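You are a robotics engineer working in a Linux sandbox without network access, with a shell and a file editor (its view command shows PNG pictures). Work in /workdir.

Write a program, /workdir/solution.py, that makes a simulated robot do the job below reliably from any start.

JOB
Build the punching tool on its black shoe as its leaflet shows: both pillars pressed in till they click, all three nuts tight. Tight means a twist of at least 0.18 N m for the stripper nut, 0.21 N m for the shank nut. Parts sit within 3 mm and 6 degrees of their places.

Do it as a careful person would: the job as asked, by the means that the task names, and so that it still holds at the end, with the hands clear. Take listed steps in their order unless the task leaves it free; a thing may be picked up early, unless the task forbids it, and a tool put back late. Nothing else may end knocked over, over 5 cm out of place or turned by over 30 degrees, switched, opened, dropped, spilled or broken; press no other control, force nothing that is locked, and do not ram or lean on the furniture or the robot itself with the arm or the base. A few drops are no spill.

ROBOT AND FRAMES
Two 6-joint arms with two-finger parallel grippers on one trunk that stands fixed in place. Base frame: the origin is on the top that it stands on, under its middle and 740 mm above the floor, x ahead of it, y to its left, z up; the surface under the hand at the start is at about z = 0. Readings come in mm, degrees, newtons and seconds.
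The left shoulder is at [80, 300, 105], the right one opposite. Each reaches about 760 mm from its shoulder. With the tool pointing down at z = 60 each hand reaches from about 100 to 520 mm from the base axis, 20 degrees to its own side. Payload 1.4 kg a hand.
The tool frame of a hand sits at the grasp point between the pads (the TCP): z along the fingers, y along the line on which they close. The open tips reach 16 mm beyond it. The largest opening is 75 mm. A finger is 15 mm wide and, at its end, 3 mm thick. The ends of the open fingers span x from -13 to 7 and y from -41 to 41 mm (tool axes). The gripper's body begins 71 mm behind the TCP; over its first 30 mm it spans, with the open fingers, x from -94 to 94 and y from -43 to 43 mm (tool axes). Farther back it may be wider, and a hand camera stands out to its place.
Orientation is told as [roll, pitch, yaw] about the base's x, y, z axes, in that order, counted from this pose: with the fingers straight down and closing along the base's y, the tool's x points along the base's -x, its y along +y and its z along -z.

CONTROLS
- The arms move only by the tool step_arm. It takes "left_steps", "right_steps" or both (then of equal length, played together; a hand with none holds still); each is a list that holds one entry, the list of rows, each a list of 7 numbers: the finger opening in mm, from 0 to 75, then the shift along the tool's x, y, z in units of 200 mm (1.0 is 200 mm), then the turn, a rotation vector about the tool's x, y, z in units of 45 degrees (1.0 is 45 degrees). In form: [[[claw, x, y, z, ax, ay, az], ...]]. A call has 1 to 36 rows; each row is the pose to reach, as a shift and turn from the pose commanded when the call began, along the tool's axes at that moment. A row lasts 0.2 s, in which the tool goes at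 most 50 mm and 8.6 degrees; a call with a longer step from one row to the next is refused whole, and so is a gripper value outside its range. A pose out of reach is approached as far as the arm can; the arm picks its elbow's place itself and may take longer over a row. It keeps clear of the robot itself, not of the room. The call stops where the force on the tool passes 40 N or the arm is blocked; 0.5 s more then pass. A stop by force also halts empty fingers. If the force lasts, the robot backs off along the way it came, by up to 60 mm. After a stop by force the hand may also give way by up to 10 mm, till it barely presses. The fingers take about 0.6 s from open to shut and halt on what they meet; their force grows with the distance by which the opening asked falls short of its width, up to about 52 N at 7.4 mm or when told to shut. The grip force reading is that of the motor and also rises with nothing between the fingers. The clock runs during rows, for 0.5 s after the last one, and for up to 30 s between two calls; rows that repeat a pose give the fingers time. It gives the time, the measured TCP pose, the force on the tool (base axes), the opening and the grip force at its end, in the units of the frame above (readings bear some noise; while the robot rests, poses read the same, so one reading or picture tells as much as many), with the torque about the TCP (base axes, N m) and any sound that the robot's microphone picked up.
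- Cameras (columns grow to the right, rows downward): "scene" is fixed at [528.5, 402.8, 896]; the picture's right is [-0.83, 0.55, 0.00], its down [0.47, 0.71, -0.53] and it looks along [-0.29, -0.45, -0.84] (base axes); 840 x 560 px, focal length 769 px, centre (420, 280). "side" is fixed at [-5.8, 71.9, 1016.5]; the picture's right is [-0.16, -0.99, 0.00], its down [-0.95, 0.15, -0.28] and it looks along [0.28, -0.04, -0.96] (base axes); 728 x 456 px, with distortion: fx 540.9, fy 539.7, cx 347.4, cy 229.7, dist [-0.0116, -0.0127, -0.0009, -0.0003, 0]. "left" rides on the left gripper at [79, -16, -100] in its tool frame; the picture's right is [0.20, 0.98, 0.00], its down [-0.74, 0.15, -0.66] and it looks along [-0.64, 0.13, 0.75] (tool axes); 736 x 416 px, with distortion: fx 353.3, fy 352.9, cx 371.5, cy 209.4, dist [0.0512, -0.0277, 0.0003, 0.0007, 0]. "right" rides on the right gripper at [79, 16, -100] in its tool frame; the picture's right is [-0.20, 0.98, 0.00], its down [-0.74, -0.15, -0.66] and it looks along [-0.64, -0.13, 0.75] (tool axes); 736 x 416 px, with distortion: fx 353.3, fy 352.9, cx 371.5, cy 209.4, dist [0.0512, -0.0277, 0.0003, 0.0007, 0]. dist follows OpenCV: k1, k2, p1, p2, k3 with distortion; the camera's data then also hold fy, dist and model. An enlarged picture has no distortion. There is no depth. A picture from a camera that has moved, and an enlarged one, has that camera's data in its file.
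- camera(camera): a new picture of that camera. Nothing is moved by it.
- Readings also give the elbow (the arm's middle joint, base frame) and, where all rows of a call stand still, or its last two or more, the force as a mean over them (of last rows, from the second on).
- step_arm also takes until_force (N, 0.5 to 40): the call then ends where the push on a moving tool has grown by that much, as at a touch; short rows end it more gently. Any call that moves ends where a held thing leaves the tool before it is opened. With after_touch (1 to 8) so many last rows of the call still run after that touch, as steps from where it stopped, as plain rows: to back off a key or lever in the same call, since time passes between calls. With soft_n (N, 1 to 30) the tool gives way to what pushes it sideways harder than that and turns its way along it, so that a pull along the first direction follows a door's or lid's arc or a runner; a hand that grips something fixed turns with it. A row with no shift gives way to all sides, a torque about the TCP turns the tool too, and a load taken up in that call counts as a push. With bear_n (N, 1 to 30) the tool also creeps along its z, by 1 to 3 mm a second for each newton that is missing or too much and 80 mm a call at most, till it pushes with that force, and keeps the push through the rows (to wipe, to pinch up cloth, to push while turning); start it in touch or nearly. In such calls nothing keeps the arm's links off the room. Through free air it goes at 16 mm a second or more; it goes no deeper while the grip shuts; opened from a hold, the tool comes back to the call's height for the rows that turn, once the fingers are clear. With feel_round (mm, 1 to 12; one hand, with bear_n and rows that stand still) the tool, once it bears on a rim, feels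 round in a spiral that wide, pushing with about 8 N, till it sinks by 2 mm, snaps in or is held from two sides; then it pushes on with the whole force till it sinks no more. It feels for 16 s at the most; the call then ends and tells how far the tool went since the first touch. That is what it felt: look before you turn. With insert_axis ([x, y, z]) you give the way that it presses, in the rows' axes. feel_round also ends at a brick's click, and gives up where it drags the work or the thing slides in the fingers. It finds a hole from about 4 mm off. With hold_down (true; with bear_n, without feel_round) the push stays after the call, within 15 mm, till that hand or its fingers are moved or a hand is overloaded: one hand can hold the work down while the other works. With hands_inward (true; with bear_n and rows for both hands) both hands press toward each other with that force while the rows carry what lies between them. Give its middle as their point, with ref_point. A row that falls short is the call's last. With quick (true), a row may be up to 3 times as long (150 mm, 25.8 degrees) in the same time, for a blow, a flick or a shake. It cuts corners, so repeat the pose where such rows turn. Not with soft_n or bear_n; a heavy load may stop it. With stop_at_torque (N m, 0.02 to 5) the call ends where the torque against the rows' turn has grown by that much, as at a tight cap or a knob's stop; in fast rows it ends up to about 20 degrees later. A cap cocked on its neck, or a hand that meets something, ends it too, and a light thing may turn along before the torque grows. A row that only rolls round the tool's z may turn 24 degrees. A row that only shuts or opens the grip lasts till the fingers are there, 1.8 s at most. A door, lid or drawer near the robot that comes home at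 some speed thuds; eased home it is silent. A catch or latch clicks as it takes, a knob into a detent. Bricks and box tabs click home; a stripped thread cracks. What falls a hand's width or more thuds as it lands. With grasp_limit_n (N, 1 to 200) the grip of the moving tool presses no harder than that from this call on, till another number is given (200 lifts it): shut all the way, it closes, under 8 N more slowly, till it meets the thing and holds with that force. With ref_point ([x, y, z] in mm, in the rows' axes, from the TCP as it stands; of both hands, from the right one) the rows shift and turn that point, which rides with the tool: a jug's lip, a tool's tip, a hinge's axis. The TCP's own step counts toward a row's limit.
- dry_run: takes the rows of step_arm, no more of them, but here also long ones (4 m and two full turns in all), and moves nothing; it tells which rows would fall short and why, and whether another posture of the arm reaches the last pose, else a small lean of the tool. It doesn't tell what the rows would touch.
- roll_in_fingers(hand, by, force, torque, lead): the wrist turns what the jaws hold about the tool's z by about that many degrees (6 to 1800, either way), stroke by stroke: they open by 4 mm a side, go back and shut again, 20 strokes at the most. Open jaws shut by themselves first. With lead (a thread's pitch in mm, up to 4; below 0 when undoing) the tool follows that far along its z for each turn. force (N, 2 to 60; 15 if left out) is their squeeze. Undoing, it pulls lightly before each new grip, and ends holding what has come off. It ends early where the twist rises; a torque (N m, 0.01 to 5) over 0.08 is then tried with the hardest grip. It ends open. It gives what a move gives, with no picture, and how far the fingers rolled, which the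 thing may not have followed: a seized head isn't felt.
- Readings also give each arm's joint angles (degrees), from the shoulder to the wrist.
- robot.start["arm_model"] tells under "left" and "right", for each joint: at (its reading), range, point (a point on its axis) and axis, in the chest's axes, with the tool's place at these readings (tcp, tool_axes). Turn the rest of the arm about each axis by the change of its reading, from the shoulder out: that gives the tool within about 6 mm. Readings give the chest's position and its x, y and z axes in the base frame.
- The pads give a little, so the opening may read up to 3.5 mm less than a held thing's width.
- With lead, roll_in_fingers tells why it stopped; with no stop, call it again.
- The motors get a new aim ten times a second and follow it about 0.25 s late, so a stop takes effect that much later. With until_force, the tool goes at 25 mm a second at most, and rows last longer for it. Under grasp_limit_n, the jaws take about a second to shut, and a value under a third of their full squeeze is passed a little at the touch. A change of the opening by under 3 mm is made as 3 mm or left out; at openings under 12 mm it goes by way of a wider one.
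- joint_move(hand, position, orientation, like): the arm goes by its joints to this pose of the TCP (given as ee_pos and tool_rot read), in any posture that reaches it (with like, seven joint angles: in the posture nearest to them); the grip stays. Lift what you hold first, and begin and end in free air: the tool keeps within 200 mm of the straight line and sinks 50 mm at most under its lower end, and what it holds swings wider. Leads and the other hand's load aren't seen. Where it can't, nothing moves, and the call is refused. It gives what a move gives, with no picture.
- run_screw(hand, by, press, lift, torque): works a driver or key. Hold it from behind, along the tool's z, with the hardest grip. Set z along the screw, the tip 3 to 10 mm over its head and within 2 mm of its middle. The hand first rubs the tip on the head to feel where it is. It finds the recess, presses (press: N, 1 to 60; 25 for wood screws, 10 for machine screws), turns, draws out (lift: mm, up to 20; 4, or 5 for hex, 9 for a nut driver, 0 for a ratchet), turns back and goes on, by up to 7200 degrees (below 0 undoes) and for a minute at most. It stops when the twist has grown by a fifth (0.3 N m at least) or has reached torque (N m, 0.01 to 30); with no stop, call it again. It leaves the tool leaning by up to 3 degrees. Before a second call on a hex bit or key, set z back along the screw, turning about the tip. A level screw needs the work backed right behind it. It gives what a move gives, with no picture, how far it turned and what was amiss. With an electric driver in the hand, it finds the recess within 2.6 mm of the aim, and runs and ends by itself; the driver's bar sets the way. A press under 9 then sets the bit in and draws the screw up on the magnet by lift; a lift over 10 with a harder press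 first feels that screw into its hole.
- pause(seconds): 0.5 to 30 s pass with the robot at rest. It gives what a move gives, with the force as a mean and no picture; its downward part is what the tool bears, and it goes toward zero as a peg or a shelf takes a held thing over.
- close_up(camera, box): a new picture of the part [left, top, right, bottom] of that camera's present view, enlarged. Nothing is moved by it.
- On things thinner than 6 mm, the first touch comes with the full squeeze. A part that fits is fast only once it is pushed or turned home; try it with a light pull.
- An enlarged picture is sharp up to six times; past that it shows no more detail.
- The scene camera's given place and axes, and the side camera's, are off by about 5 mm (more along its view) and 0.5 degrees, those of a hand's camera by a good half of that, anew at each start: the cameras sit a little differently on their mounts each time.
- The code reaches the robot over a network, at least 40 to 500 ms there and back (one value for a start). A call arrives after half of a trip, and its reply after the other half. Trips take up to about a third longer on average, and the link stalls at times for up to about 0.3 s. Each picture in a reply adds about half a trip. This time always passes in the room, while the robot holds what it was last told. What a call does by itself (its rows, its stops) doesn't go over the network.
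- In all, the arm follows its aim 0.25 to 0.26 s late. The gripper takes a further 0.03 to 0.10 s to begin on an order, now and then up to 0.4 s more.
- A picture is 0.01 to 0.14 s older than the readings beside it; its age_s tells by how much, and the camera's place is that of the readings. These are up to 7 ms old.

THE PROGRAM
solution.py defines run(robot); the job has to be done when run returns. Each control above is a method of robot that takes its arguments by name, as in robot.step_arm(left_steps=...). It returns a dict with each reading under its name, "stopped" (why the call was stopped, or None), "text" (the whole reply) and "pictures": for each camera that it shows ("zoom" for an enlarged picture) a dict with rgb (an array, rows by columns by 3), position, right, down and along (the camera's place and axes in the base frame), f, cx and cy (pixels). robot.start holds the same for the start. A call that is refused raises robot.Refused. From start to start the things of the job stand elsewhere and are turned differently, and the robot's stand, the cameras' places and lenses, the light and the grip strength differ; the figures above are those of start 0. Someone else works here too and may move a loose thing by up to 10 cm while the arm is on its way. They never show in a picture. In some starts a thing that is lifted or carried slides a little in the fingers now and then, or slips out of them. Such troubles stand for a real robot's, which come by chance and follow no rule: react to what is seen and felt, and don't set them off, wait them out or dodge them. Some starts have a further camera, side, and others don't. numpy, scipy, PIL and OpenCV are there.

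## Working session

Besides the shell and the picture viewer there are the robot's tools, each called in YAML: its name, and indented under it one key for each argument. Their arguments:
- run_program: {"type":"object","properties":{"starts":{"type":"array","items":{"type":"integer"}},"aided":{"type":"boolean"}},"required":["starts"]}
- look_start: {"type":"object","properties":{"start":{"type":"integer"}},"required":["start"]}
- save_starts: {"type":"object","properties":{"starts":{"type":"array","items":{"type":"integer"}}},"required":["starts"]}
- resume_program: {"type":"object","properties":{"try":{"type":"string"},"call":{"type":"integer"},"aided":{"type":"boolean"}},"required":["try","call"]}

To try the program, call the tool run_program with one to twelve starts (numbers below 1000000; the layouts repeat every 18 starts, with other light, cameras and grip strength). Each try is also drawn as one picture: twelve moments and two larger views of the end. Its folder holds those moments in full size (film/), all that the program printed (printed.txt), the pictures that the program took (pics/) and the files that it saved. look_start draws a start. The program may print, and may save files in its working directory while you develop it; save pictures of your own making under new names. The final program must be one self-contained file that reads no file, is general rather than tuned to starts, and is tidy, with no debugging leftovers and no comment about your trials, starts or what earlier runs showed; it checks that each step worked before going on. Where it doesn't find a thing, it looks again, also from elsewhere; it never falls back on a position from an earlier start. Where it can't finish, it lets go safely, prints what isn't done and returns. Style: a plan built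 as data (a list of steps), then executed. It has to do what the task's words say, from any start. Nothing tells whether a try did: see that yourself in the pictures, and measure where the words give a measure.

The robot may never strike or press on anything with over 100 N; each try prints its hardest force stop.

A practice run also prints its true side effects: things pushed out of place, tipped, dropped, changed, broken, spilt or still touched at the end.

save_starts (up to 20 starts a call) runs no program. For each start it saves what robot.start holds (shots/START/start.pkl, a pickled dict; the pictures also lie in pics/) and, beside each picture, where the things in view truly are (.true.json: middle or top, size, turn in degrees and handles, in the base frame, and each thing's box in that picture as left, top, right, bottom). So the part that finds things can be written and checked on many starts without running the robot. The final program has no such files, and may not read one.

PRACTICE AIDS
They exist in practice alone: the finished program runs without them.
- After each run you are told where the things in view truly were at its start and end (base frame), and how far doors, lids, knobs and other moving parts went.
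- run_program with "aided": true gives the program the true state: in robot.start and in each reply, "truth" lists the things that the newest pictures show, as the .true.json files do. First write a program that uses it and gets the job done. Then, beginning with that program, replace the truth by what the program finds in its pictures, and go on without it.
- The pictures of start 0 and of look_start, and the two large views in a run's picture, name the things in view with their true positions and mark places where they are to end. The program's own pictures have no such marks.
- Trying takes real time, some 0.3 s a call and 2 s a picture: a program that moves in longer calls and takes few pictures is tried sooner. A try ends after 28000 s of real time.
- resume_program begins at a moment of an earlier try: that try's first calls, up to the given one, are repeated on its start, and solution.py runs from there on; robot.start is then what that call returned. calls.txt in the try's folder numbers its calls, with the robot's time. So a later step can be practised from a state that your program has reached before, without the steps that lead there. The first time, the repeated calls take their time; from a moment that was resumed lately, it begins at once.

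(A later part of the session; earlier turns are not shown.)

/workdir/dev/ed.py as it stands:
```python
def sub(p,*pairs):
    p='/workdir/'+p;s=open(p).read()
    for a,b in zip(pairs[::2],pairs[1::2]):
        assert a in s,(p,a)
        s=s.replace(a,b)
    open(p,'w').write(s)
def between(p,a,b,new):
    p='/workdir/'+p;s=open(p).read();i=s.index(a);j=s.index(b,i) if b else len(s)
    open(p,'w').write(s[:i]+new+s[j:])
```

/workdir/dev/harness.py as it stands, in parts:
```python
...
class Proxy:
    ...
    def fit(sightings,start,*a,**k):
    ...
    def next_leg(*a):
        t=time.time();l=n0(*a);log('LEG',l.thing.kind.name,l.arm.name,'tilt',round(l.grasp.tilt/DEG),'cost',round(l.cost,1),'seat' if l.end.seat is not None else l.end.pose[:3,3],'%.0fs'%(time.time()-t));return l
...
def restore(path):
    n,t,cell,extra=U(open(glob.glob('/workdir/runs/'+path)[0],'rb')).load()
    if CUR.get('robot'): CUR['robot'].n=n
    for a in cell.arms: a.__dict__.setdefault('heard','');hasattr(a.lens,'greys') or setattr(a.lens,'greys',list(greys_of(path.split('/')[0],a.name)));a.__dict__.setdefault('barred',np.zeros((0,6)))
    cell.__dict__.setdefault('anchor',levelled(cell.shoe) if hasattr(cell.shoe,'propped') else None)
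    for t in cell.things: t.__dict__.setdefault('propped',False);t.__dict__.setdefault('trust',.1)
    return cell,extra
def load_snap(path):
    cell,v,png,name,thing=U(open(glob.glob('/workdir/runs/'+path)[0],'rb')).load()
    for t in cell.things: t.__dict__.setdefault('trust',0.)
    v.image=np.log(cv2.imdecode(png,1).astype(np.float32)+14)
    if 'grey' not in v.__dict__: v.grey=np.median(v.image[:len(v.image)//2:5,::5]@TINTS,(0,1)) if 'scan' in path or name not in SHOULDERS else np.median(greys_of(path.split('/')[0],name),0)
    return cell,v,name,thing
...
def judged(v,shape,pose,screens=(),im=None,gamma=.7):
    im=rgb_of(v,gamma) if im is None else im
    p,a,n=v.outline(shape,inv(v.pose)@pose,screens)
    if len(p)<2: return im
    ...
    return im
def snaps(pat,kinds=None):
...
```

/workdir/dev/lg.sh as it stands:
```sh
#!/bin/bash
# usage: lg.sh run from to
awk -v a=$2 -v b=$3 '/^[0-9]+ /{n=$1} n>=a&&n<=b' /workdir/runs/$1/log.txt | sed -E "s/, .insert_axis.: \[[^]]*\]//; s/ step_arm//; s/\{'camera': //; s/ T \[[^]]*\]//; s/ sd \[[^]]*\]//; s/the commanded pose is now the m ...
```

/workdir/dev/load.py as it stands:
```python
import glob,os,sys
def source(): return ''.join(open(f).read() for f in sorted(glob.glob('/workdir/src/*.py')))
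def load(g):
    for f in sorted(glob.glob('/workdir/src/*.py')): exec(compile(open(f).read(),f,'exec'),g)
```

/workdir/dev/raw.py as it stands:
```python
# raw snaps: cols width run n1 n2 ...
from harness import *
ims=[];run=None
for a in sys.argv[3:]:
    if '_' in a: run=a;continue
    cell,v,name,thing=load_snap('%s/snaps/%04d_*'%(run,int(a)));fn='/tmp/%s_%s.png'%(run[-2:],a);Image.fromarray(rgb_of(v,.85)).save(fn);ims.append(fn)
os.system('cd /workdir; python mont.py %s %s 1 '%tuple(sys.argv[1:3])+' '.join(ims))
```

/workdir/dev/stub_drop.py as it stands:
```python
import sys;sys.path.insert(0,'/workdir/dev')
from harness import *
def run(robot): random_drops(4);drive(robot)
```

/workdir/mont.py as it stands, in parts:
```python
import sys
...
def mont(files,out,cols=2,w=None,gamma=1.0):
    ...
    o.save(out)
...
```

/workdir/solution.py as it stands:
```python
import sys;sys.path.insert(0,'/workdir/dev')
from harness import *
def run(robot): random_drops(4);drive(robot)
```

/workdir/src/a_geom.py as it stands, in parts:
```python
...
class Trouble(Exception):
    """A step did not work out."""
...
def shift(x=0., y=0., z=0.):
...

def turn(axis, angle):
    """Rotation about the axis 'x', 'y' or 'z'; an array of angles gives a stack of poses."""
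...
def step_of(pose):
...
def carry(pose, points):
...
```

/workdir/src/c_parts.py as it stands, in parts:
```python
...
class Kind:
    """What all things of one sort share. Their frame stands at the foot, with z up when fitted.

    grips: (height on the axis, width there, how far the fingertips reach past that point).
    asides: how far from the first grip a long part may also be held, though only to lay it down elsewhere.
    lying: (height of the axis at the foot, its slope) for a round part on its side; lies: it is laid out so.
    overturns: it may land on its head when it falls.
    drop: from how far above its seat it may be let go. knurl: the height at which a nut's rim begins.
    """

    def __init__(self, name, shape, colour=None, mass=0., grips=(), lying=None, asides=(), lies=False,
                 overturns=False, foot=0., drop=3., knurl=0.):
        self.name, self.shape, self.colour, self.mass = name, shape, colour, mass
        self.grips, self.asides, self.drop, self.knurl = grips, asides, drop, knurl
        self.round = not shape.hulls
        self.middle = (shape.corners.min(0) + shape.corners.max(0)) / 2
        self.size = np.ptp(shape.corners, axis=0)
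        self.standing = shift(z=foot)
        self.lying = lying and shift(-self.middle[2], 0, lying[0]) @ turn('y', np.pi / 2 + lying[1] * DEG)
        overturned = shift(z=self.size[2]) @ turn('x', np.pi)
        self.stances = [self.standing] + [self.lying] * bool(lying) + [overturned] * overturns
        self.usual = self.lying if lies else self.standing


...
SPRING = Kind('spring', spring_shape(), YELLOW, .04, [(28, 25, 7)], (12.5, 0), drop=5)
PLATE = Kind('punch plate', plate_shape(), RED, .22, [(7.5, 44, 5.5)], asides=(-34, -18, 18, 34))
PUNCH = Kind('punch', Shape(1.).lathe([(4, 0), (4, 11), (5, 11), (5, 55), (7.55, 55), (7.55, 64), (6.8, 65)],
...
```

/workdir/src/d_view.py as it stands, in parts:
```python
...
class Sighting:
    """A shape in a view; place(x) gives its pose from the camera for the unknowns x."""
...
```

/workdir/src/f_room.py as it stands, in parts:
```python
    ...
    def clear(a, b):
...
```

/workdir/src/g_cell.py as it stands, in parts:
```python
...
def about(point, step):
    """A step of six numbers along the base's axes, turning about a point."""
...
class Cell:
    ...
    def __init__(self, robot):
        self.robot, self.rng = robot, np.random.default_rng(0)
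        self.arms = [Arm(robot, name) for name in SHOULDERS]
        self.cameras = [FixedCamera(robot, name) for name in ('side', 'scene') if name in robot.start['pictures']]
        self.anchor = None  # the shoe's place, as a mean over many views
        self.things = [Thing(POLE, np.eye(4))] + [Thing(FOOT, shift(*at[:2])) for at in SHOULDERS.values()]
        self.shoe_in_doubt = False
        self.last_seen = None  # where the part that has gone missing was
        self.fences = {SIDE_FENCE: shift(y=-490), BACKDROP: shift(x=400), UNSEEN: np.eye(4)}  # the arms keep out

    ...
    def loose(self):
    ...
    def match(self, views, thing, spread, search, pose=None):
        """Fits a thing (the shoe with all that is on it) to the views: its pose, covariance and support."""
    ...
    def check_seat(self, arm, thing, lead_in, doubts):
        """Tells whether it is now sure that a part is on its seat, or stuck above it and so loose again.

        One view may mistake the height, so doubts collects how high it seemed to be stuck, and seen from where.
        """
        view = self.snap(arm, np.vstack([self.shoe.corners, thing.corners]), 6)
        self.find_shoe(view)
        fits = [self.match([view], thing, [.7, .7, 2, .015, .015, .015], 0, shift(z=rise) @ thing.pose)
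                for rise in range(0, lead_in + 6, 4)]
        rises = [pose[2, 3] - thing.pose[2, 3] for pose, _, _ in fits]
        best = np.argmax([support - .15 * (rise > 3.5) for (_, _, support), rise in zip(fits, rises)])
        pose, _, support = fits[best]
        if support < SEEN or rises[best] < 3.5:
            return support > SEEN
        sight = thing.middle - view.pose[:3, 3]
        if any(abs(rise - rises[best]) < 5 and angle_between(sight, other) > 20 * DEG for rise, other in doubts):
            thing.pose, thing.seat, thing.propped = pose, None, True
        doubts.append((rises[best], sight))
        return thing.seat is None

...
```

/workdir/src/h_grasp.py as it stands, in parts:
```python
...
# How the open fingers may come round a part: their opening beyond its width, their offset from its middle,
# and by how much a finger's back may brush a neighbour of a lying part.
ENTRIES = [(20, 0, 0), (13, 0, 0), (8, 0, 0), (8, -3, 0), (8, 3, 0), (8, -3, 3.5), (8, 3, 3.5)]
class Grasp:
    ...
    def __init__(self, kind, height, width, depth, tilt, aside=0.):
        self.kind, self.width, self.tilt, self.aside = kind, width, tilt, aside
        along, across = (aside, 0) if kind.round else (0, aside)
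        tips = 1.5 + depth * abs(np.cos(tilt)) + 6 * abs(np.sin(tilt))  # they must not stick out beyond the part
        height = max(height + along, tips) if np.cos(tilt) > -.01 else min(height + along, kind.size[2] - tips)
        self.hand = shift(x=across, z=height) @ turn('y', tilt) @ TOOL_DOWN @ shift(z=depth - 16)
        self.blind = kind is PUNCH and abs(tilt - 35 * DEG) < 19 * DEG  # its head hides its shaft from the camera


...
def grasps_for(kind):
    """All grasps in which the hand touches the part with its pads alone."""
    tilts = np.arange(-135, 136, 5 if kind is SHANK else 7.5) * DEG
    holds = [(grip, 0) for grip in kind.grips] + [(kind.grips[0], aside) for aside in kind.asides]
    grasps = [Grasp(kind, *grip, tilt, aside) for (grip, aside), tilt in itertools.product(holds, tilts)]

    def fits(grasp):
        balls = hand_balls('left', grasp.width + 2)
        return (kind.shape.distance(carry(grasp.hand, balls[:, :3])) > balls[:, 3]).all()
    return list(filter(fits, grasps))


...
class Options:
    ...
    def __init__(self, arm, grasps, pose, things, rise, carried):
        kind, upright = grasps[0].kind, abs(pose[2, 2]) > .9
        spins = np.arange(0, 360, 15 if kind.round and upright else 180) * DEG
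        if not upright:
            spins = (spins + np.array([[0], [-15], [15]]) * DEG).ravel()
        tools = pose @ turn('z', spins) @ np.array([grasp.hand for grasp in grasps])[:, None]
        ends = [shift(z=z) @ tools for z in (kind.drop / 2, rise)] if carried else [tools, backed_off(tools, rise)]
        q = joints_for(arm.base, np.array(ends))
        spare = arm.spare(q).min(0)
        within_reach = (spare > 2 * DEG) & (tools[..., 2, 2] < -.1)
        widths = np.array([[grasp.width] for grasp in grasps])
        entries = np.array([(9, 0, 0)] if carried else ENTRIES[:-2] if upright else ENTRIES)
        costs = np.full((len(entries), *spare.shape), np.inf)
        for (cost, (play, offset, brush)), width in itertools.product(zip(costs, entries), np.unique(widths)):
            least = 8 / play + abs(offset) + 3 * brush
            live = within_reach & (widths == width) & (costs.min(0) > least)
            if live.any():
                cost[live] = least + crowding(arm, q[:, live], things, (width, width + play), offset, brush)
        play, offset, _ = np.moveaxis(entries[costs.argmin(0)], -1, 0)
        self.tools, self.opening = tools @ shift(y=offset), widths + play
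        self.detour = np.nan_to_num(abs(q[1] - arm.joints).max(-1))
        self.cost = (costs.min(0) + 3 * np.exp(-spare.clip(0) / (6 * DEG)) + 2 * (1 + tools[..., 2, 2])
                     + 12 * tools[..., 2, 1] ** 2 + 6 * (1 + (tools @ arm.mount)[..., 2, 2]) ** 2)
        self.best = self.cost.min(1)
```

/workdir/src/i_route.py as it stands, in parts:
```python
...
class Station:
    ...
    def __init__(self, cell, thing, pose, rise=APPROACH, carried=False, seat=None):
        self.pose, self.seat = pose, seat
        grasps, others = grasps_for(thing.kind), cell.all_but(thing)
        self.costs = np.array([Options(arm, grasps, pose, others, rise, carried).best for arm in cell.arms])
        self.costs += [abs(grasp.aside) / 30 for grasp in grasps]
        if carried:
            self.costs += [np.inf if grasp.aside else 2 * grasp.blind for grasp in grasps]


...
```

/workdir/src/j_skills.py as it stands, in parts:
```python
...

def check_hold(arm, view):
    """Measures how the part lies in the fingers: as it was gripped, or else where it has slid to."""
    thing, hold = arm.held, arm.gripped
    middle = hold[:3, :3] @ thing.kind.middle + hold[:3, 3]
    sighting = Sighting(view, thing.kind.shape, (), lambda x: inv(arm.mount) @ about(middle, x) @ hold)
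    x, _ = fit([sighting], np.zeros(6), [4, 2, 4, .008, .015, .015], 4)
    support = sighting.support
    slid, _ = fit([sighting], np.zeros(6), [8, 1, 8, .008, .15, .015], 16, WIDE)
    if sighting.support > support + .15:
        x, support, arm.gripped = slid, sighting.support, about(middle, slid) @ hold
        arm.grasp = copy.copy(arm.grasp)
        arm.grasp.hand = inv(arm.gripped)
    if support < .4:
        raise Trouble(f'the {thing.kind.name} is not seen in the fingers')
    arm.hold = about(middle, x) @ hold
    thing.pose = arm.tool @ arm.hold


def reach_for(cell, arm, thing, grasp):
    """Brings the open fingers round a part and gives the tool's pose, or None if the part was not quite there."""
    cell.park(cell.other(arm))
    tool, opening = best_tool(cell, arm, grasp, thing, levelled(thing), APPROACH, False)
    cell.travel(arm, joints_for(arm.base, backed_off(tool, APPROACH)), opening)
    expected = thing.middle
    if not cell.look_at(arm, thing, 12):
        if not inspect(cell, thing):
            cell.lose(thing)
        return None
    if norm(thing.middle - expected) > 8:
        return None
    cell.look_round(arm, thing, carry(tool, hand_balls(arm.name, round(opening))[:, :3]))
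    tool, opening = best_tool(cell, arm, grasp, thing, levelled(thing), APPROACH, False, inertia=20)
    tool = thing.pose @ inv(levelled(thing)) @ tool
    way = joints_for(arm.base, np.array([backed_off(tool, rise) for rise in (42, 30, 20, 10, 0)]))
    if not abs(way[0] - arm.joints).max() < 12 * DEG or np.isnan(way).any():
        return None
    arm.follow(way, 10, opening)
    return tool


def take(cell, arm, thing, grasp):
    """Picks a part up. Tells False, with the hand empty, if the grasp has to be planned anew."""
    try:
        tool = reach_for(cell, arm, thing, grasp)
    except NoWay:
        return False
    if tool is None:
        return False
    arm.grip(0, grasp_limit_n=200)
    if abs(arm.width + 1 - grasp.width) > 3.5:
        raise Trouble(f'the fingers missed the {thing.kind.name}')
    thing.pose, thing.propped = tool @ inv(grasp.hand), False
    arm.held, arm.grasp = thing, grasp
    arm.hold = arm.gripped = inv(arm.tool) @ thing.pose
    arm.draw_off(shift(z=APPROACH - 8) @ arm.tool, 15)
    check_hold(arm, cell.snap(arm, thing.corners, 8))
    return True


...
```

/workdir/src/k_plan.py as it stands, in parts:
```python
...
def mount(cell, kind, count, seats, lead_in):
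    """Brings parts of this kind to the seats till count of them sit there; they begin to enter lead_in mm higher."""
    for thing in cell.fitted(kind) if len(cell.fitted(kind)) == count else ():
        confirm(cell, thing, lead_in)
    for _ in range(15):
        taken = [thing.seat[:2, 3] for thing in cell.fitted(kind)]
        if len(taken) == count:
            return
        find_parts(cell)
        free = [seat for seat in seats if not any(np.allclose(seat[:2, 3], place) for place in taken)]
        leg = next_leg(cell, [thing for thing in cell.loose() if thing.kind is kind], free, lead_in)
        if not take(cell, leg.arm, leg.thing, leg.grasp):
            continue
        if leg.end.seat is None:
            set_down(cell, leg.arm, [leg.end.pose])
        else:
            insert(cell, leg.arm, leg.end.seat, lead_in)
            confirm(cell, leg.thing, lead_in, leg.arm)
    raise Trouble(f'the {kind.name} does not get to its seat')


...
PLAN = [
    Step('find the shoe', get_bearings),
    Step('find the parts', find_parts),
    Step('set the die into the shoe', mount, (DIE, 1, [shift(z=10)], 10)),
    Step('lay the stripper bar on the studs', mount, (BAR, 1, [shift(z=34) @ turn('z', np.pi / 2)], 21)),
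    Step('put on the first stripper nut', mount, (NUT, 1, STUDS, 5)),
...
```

View /workdir/pics/m.png

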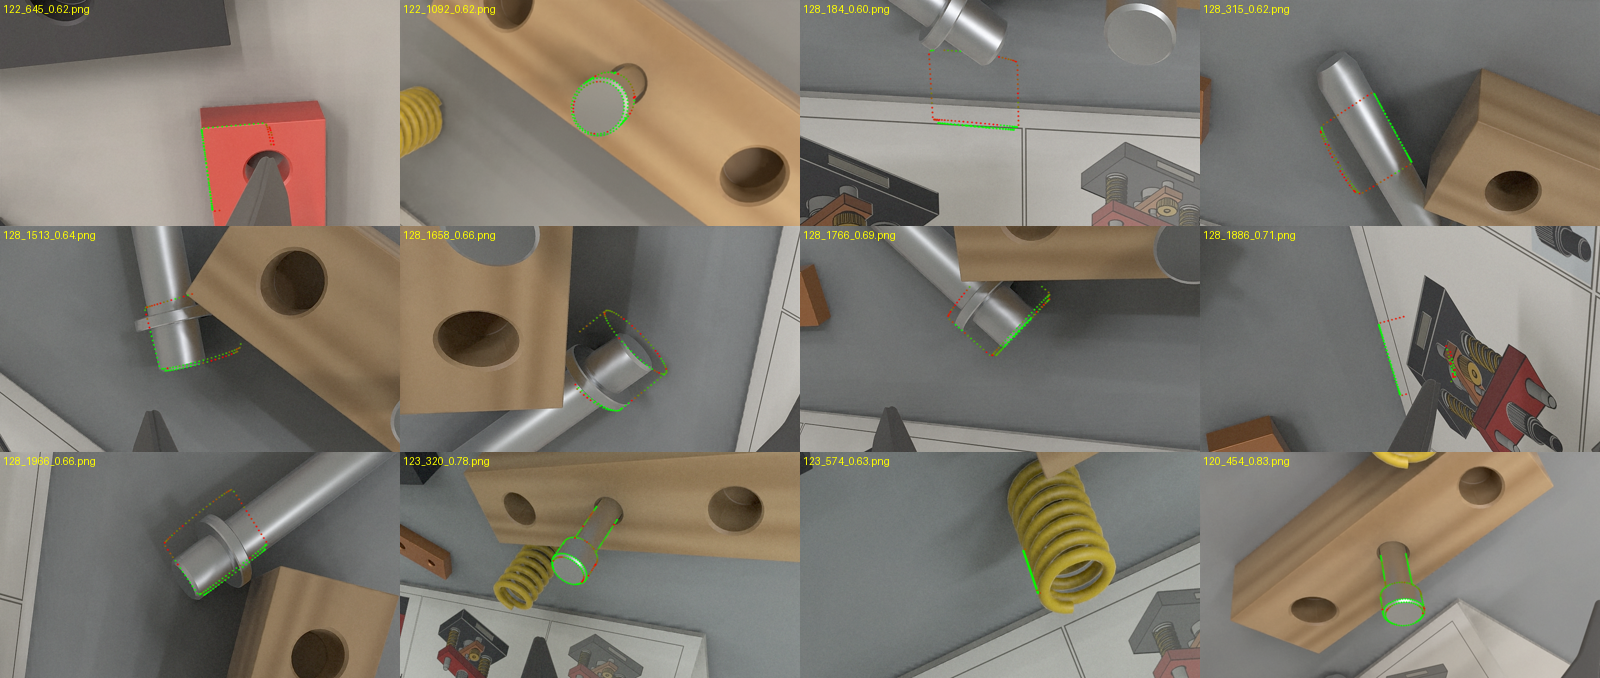

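```bash
cd /workdir; R=runs/056_start121/fits; dev/py /workdir/dev/raw.py 2 600 056_start121 321; python mont.py 3 520 1 $R/0300.jpg $R/0307.jpg /tmp/21_321.png; dev/lg.sh 056_start121 300 307 150 | grep "^   fit"
```

```text
   fit [-0.04 -0.8   0.57] [ 0.05  0.28 -0.1 ] sup [(np.float32(0.63), 154)]
   fit [ 1.56 -0.73 -1.71] [ 0.06  3.19 -0.14] sup [(np.float32(0.66), 155)]
   fit [ 0.54 -0.36 -1.88] [ 0.02 -0.15 -0.13] sup [(np.float32(0.63), 154)]
   fit [ 2.51 -0.34 -3.55] [ 0.03  4.2  -0.07] sup [(np.float32(0.62), 155)]
   fit [0.27 0.88 1.3 ] [ 0.27 -0.43  0.29] sup [(np.float32(0.9), 213), (0.0, 0)]
   fit [0.28 0.88 1.3 ] [ 0.27 -0.43  0.29] sup [(np.float32(0.9), 213), (0.0, 0)]
   fit [-0.01 -0.02  0.  ] [ 0.03 -0.02  0.02] sup [(np.float32(0.9), 213), (0.0, 0)]
   fit [-0.6  -0.87  2.05] [0.01 0.09 0.43] sup [(np.float32(0.6), 154)]
   fit [ 2.5  -0.46 -3.63] [0.   4.2  0.01] sup [(np.float32(0.62), 154)]
   fit [0.11 0.14 0.45] [ 0.02 -0.37 -0.07] sup [(np.float32(0.93), 204), (np.float32(0.8), 14)]
   fit [0.11 0.14 0.45] [ 0.02 -0.37 -0.07] sup [(np.float32(0.93), 204), (np.float32(0.8), 14)]
   fit [-0.    0.   -0.01] [-0.   -0.03  0.  ] sup [(np.float32(0.93), 204), (np.float32(0.8), 14)]
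```

View /workdir/pics/m.png

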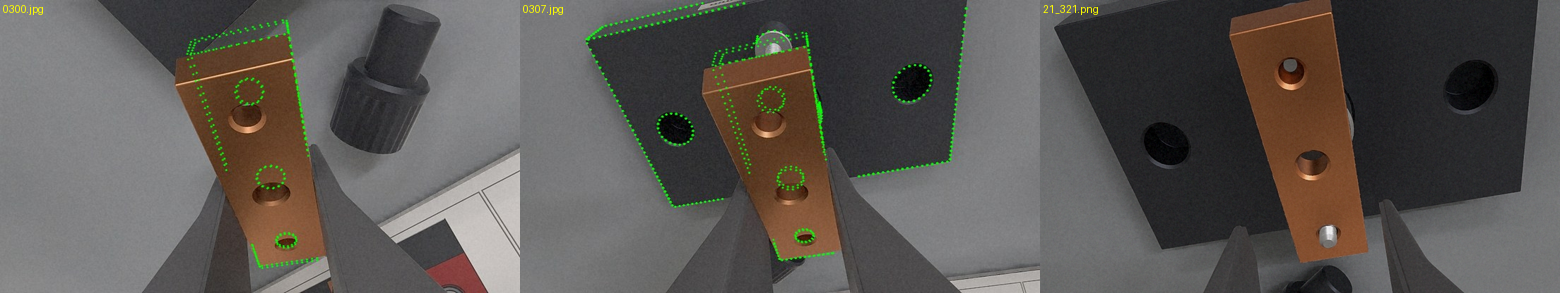

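```bash
cd /workdir; cat > /tmp/e.py <<'E'
from ed import *
between('src/j_skills.py','def check_hold','def reach_for','''def check_hold(arm, view):
    """Measures how the part lies in the fingers: as it was gripped, or else where it has slid or swung to."""
    thing, hold = arm.held, arm.gripped
    middle = hold[:3, :3] @ thing.kind.middle + hold[:3, 3]

    def fitted(swung, *options):
        sighting = Sighting(view, thing.kind.shape, (), lambda x: inv(arm.mount) @ about(middle, x) @ hold)
        x, _ = fit([sighting], [0, 0, 0, 0, swung, 0], *options)
        return sighting.support, about(middle, x) @ hold

    support, hold_now = fitted(0, [4, 2, 4, .008, .015, .015], 4)
    slid = max((fitted(swung, [8, 1, 8, .008, .15, .015], 16, WIDE) for swung in (0, -.3, .3)), key=lambda fit: fit[0])
    if slid[0] > support + .15:
        support, hold_now = slid
        arm.gripped, arm.grasp = hold_now, copy.copy(arm.grasp)
        arm.grasp.hand = inv(hold_now)
    if support < .4:
        raise Trouble(f'the {thing.kind.name} is not seen in the fingers')
    arm.hold, thing.pose = hold_now, arm.tool @ hold_now


''')
sub('src/j_skills.py','thing.pose, thing.propped = tool @ inv(grasp.hand), False','thing.pose, thing.propped, thing.trust = tool @ inv(grasp.hand), False, 0.')
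sub('src/g_cell.py','''        fits = [self.match([view], thing, [.7, .7, 2, .015, .015, .015], 0, shift(z=rise) @ thing.pose)
                for rise in range(0, lead_in + 6, 4)]
''','''        leans = [0] if thing.kind.round else np.array([0, -8, 8, -16, 16, -24, 24]) / thing.kind.size[0]
        fits = [self.match([view], thing, [.7, .7, 2, .015, .015, .015], 0, thing.pose @ shift(z=rise) @ turn('y', lean))
                for rise in range(0, lead_in + 6, 4) for lean in leans if abs(lean) * STUD_Y <= rise]
''')
sub('src/k_plan.py','''        leg = next_leg(cell, [thing for thing in cell.loose() if thing.kind is kind], free, lead_in)
''','''        parts = [thing for thing in cell.loose() if thing.kind is kind]
        leg = next_leg(cell, [part for part in parts if part.propped] or parts, free, lead_in)
''')
E
dev/py /tmp/e.py; cat > dev/holds.py <<'E'
from harness import *
pat,part,parts=sys.argv[1],int(sys.argv[2]),int(sys.argv[3]);N=collections.Counter()
for d in sorted(glob.glob('/workdir/runs/'+pat))[part::parts]:
    run=d.split('/')[-1]
    for tag in ('take','look','bring_over','check_seat'):
      for f,cell,v,name,thing in snaps(run+'/snaps/*[0-9]_%s.pkl'%tag):
        arm=[a for a in cell.arms if a.name==name][0];N[tag]+=1;n=f.split('/')[-1][:4];t0=time.time()
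        try:
            if tag=='check_seat':
                cell.snap=lambda *a:v;D=[];r=cell.check_seat(arm,thing,[s.arguments[3] for s in PLAN if s.action is mount and s.arguments[0] is thing.kind][0],D)
                if not r: print(run[-3:],n,'seat',thing.kind.name,r,[round(d[0]) for d in D],'%.1fs'%(time.time()-t0))
            else:
                g=arm.gripped;check_hold(arm,v)
                if arm.gripped is not g: s=step_of(inv(g)@arm.gripped);print(run[-3:],n,'slid',arm.held.kind.name,s[:3].round(),(s[3:]/DEG).round())
        except Trouble as e: print(run[-3:],n,e)
print(N)
E
(dev/py /workdir/dev/holds.py '05[346]*' 0 2 & dev/py /workdir/dev/holds.py '05[346]*' 1 2; wait)
```

```text
t91 0744 slid shank nut [  5.   1. -12.] [-0. -6.  0.]
103 0610 seat punch False [18] 1.4s
121 0321 seat stripper bar False [9] 1.4s
Counter({'look': 194, 'take': 119, 'check_seat': 98, 'bring_over': 11})
102 0474 slid pillar [-5.  1.  2.] [-0.  5. -0.]
105 0557 slid punch [10.  0.  7.] [ -0. -10.  -0.]
Counter({'look': 222, 'take': 128, 'check_seat': 104, 'bring_over': 13})
```

```bash
cd /workdir; cat > /tmp/t.py <<'E'
from harness import *
import harness
f0=G['fit'];L=[]
def fit(s,*a):
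    x,C=f0(s,*a);L.append((s[0].support,x));return x,C
G['fit']=fit
for n in (300,304,307):
    cell,v,name,_=load_snap('056_start121/snaps/%04d*'%n);L.clear();check_hold(cell.arms[1],v);print([(round(float(s),2),x[[0,2]].round().tolist(),round(x[4]/DEG)) for s,x in L])
D=collections.defaultdict(list)
for f,cell,v,name,thing in snaps('054*/snaps/*[0-9]_look.pkl'):
    L.clear();arm=cell.arms[name=='right'];check_hold(arm,v);b=max(L[1:],key=lambda l:l[0]);D[arm.held.kind.name].append((L[0][0],b[0]-L[0][0],abs(b[1][4])/DEG))
for k,l in D.items(): l=np.array(l);print(k,len(l),np.percentile(l[:,0],[0,10,50]),'gain',np.percentile(l[:,1],[50,90,100]),'deg at max',l[l[:,1].argmax(),2].round())
E
dev/py /tmp/t.py
```

```text
[(0.63, [-0.0, 1.0], 0), (0.66, [2.0, -2.0], 3), (0.7, [-1.0, -7.0], -17), (0.72, [-2.0, -9.0], 17)]
[(0.63, [1.0, -2.0], 0), (0.62, [3.0, -4.0], 4), (0.69, [-2.0, -6.0], -17), (0.73, [-1.0, -11.0], 18)]
[(0.6, [-1.0, 2.0], 0), (0.62, [3.0, -4.0], 4), (0.7, [-2.0, -6.0], -17), (0.69, [-2.0, -10.0], 18)]
die 16 [0.82 0.87 0.94] gain [0.   0.01 0.01] deg at max 2.0
stripper bar 16 [0.76 0.77 0.83] gain [0.   0.03 0.05] deg at max 1.0
stripper nut 32 [0.65 0.69 0.8 ] gain [0.01 0.04 0.1 ] deg at max 4.0
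pillar 32 [0.51 0.82 0.92] gain [-0.    0.01  0.37] deg at max 5.0
spring 32 [0.64 0.69 0.76] gain [0.01 0.06 0.09] deg at max 8.0
punch plate 16 [0.59 0.72 0.8 ] gain [-0.    0.01  0.02] deg at max 2.0
punch 24 [0.66 0.68 0.77] gain [0.03 0.09 0.22] deg at max 10.0
shank nut 16 [0.8  0.84 0.89] gain [0.   0.01 0.01] deg at max 1.0
```

```bash
cd /workdir; cat > /tmp/t.py <<'E'
from harness import *
ims=[]
cell,v,name,_=load_snap('056_start121/snaps/0307*');arm=cell.arms[1];hold=arm.gripped;middle=carry(hold,BAR.middle[None])[0]
for sw in (-.45,-.3,-.2,.2,.3,.45):
    s=Sighting(v,BAR.shape,(),lambda x:inv(arm.mount)@about(middle,x)@hold);x,_=fit([s],[0,0,0,0,sw,0],[8,1,8,.008,.15,.015],16,WIDE);print(sw,s.support,s.weakest_side,x)
    ims.append(judged(v,BAR.shape,v.pose@s.place(x)))
mont(ims,'/workdir/pics/m.png',3,500)
E
dev/py /tmp/t.py
```

```text
-0.45 0.70546657 0.49944321381244733 [-1.51 -0.3  -6.21  0.   -0.31 -0.01]
-0.3 0.6998812 0.4966922035108463 [-1.51 -0.28 -6.2   0.   -0.3  -0.01]
-0.2 0.6706043 0.29744865003158333 [ -7.13  -0.1  -12.36   0.    -0.35  -0.01]
0.2 0.8048057 0.6731883387360849 [  4.53  -0.23 -13.33   0.     0.26  -0.  ]
0.3 0.6896687 0.6124068155433191 [ -1.54  -0.43 -10.41   0.     0.31   0.  ]
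0.45 0.6969878 0.6235054466459484 [ -1.46  -0.43 -10.52   0.     0.31   0.01]
```

View /workdir/pics/m.png

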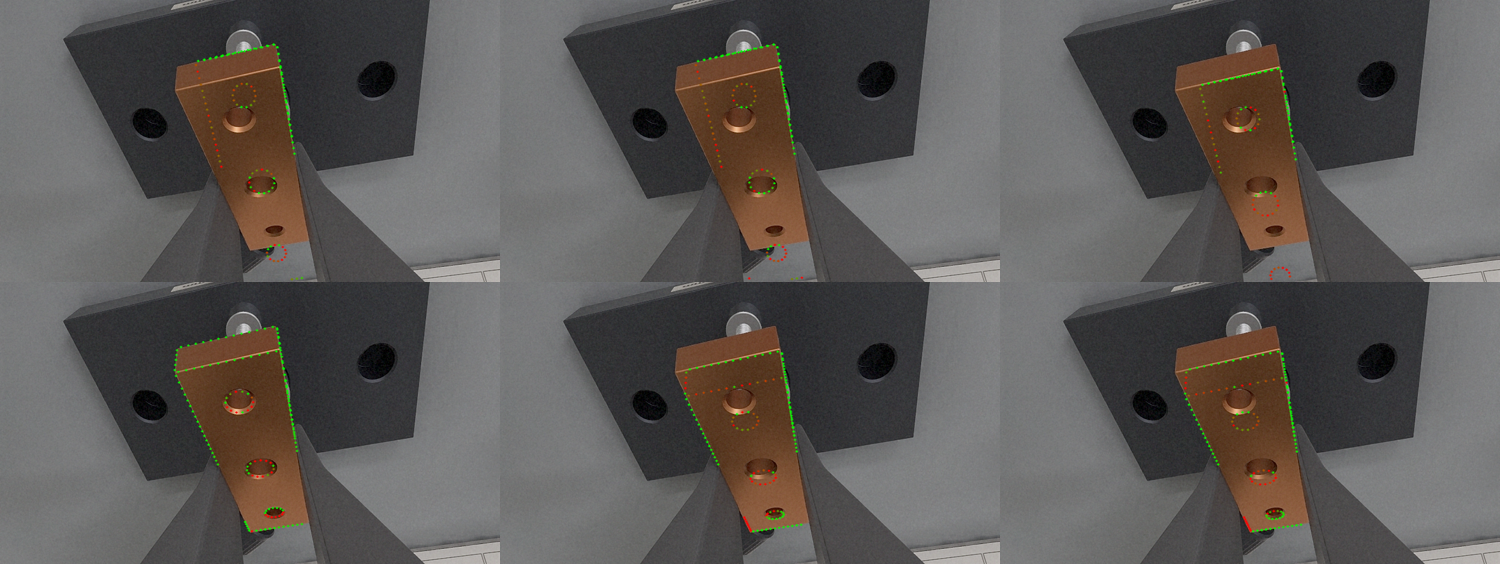

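```bash
cd /workdir; cat > /tmp/e.py <<'E'
from ed import *
sub('src/j_skills.py','''    slid = max((fitted(swung, [8, 1, 8, .008, .15, .015], 16, WIDE) for swung in (0, -.3, .3)), key=lambda fit: fit[0])
    if slid[0] > support + .15:
        support, hold_now = slid
''','''    slid = [fitted(swung, [8, 1, 8, .008, .15, .015], 16, WIDE) for swung in np.linspace(-.3, .3, 7) if support < .78]
    if any(other > support + (.15 if thing.kind.round else .1) for other, _ in slid):
        support, hold_now = max(slid, key=lambda pair: pair[0])
''')
E
dev/py /tmp/e.py; sed -i "s/('take','look','bring_over','check_seat')/sys.argv[4:]/" dev/holds.py
(dev/py /workdir/dev/holds.py '05[346]*' 0 2 take look bring_over & dev/py /workdir/dev/holds.py '05[346]*' 1 2 take look bring_over; wait)
```

```text
t91 0744 slid shank nut [  8.   0. -11.] [ -0. -11.   0.]
121 0300 slid stripper bar [-5. -1. 12.] [-0. 14.  0.]
121 0304 slid stripper bar [-6. -0. 14.] [-0. 15.  0.]
121 0307 slid stripper bar [-6. -0. 13.] [-0. 15.  0.]
Counter({'look': 194, 'take': 119, 'bring_over': 11})
t84 0538 slid spring [-1.  0. -1.] [-0.  8.  0.]
102 0474 slid pillar [-5.  1.  2.] [-0.  5. -0.]
105 0557 slid punch [10.  0.  7.] [ -0. -10.  -0.]
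124 0243 slid die [-1.  1. -1.] [ 0.  1. -0.]
Counter({'look': 222, 'take': 128, 'bring_over': 13})
```

```bash
cd /workdir; cat > /tmp/t.py <<'E'
from harness import *
ims=[]
f0=G['fit'];L=[]
def fit(s,*a):
    x,C=f0(s,*a);L.append((s[0].support,x,s[0].place(x)));return x,C
G['fit']=fit
for f,cell,v,name,_ in snaps('053_start84/snaps/05[34]*'):
    arm=cell.arms[name=='right']
    if not arm.held: continue
    L.clear();check_hold(arm,v);print(f[-14:],[(round(float(s),2),round(x[4]/DEG)) for s,x,_ in L])
    if '538' in f: ims+=[judged(v,SPRING.shape,v.pose@l[2]) for l in (L[0],max(L,key=lambda l:l[0]))]
mont(ims,'/workdir/pics/m.png',2,500)
E
dev/py /tmp/t.py
```

```text
/0534_take.pkl [(0.7, 0), (0.62, -17), (0.62, -9), (0.63, -9), (0.75, 5), (0.7, 8), (0.69, 8), (0.66, 14)]
/0538_look.pkl [(0.47, 0), (0.55, -17), (0.57, -11), (0.56, -5), (0.61, 7), (0.59, 8), (0.63, 8), (0.61, 9)]
/0541_look.pkl [(0.49, 0), (0.5, -22), (0.57, -11), (0.55, -5), (0.56, 8), (0.57, 9), (0.53, 10), (0.51, 14)]
```

View /workdir/pics/m.png

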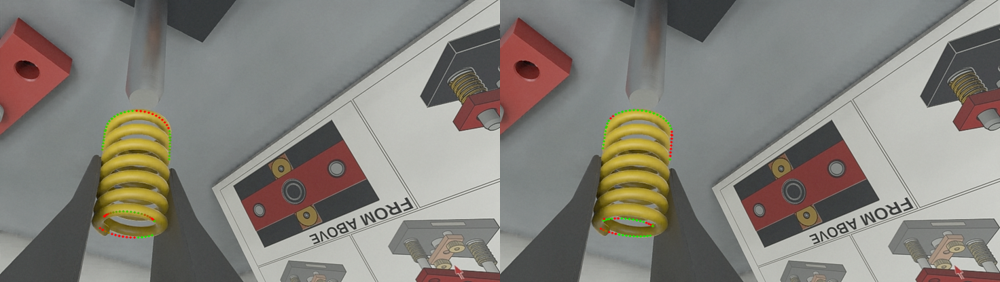

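```bash
cd /workdir; cat > /tmp/e.py <<'E'
from ed import *
sub('src/j_skills.py','return sighting.support, about(middle, x) @ hold','return sighting.support - .15 * abs(x[4]), about(middle, x) @ hold')
sub('src/c_parts.py','''    asides: how far from the first grip a long part may also be held, though only to lay it down elsewhere.
''','''    asides: how far from the first grip a long part may also be held, though only to lay it down elsewhere;
    handles: further grips for that alone.
''','''lying=None, asides=(), lies=False,
                 overturns''','''lying=None, asides=(), handles=(), lies=False,
                 overturns''','''self.grips, self.asides, self.drop, self.knurl = grips, asides, drop, knurl''','''self.grips, self.asides, self.handles, self.drop, self.knurl = grips, asides, handles, drop, knurl''',
'''[(7.5, 44, 5.5)], asides=(-34, -18, 18, 34))''','''[(7.5, 44, 5.5)], asides=(-34, -18, 18, 34), handles=[(22, 19, 4)])''')
sub('src/h_grasp.py','''[(grip, 0) for grip in kind.grips] +''','''[(grip, 0) for grip in (*kind.grips, *kind.handles)] +''',
'''        along, across = (aside''','''        self.makeshift = aside or (height, width, depth) in kind.handles
        along, across = (aside''',
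'''ENTRIES[:-2] if upright else ENTRIES)''','''ENTRIES[:-2] if upright and kind.size[2] > 30 else ENTRIES)''',
'''a neighbour of a lying part''','''a neighbour of a low part''')
sub('src/i_route.py','''        if carried:
            self.costs += [np.inf if grasp.aside else''','''        for arm, tilt in cell.tried[1:]:
            self.costs[cell.arms.index(arm)] += [np.exp(-16 * (grasp.tilt - tilt) ** 2) for grasp in grasps]
        if carried:
            self.costs += [np.inf if grasp.makeshift else''')
sub('src/g_cell.py','''        self.last_seen = None ''','''        self.tried = []  # arm and tilt of each grasp since a part was last seated; they are not repeated for ever
        self.last_seen = None ''')
sub('src/k_plan.py','''        if len(taken) == count:
            return
''','''        if len(taken) == count:
            return cell.tried.clear()
''','''        if not take(cell,''','''        cell.tried.append((leg.arm, leg.grasp.tilt))
        if not take(cell,''')
sub('dev/harness.py',"""    for t in cell.things: t.__dict__.setdefault('propped',False)""","""    cell.__dict__.setdefault('tried',[])
    for t in cell.things: t.__dict__.setdefault('propped',False)""","""    for t in cell.things: t.__dict__.setdefault('trust',0.)""","""    cell.__dict__.setdefault('tried',[])
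    for t in cell.things: t.__dict__.setdefault('trust',0.)""")
E
dev/py /tmp/e.py; cat dev/plans.sh; grep -n "ENTRIES" src/*.py; dev/plans.sh 0 14 2>&1 | cut -c1-400
```

```text
#!/bin/bash
cd /workdir/runs; for l in "$@"; do ls -d */ck/*_s02.pkl | awk -F'start|/' -v l=$l '($2+0)%18==l{p=$0} END{if(p)print p}'; done | xargs -P2 -I{} sh -c 'echo {} $(/workdir/dev/py /workdir/dev/t14.py {} 2>&1 | tail -1)' | sed 's/.ck.*pkl//'
src/h_grasp.py:8:ENTRIES = [(20, 0, 0), (13, 0, 0), (8, 0, 0), (8, -3, 0), (8, 3, 0), (8, -3, 3.5), (8, 3, 3.5)]
src/h_grasp.py:65:        entries = np.array([(9, 0, 0)] if carried else ENTRIES[:-2] if upright and kind.size[2] > 30 else ENTRIES)
054_start108 die4|bar3|nut2|s240|nut2|s240|lar5|lar11|ing3|ing4|ate4|nch6|nut5|s225|
056_start122 lar2>die3|bar3|nut2|s239|nut3|s240|lar7|lar9|ing3|ing5|ate3|nch6|nut6|s240|
```

```bash
cd /workdir; sed -i 's/random_drops(4)/random_drops(3)/' dev/stub_drop.py; cp dev/stub_drop.py solution.py; cp -r src keep/src057
```

```text
(no output)
```

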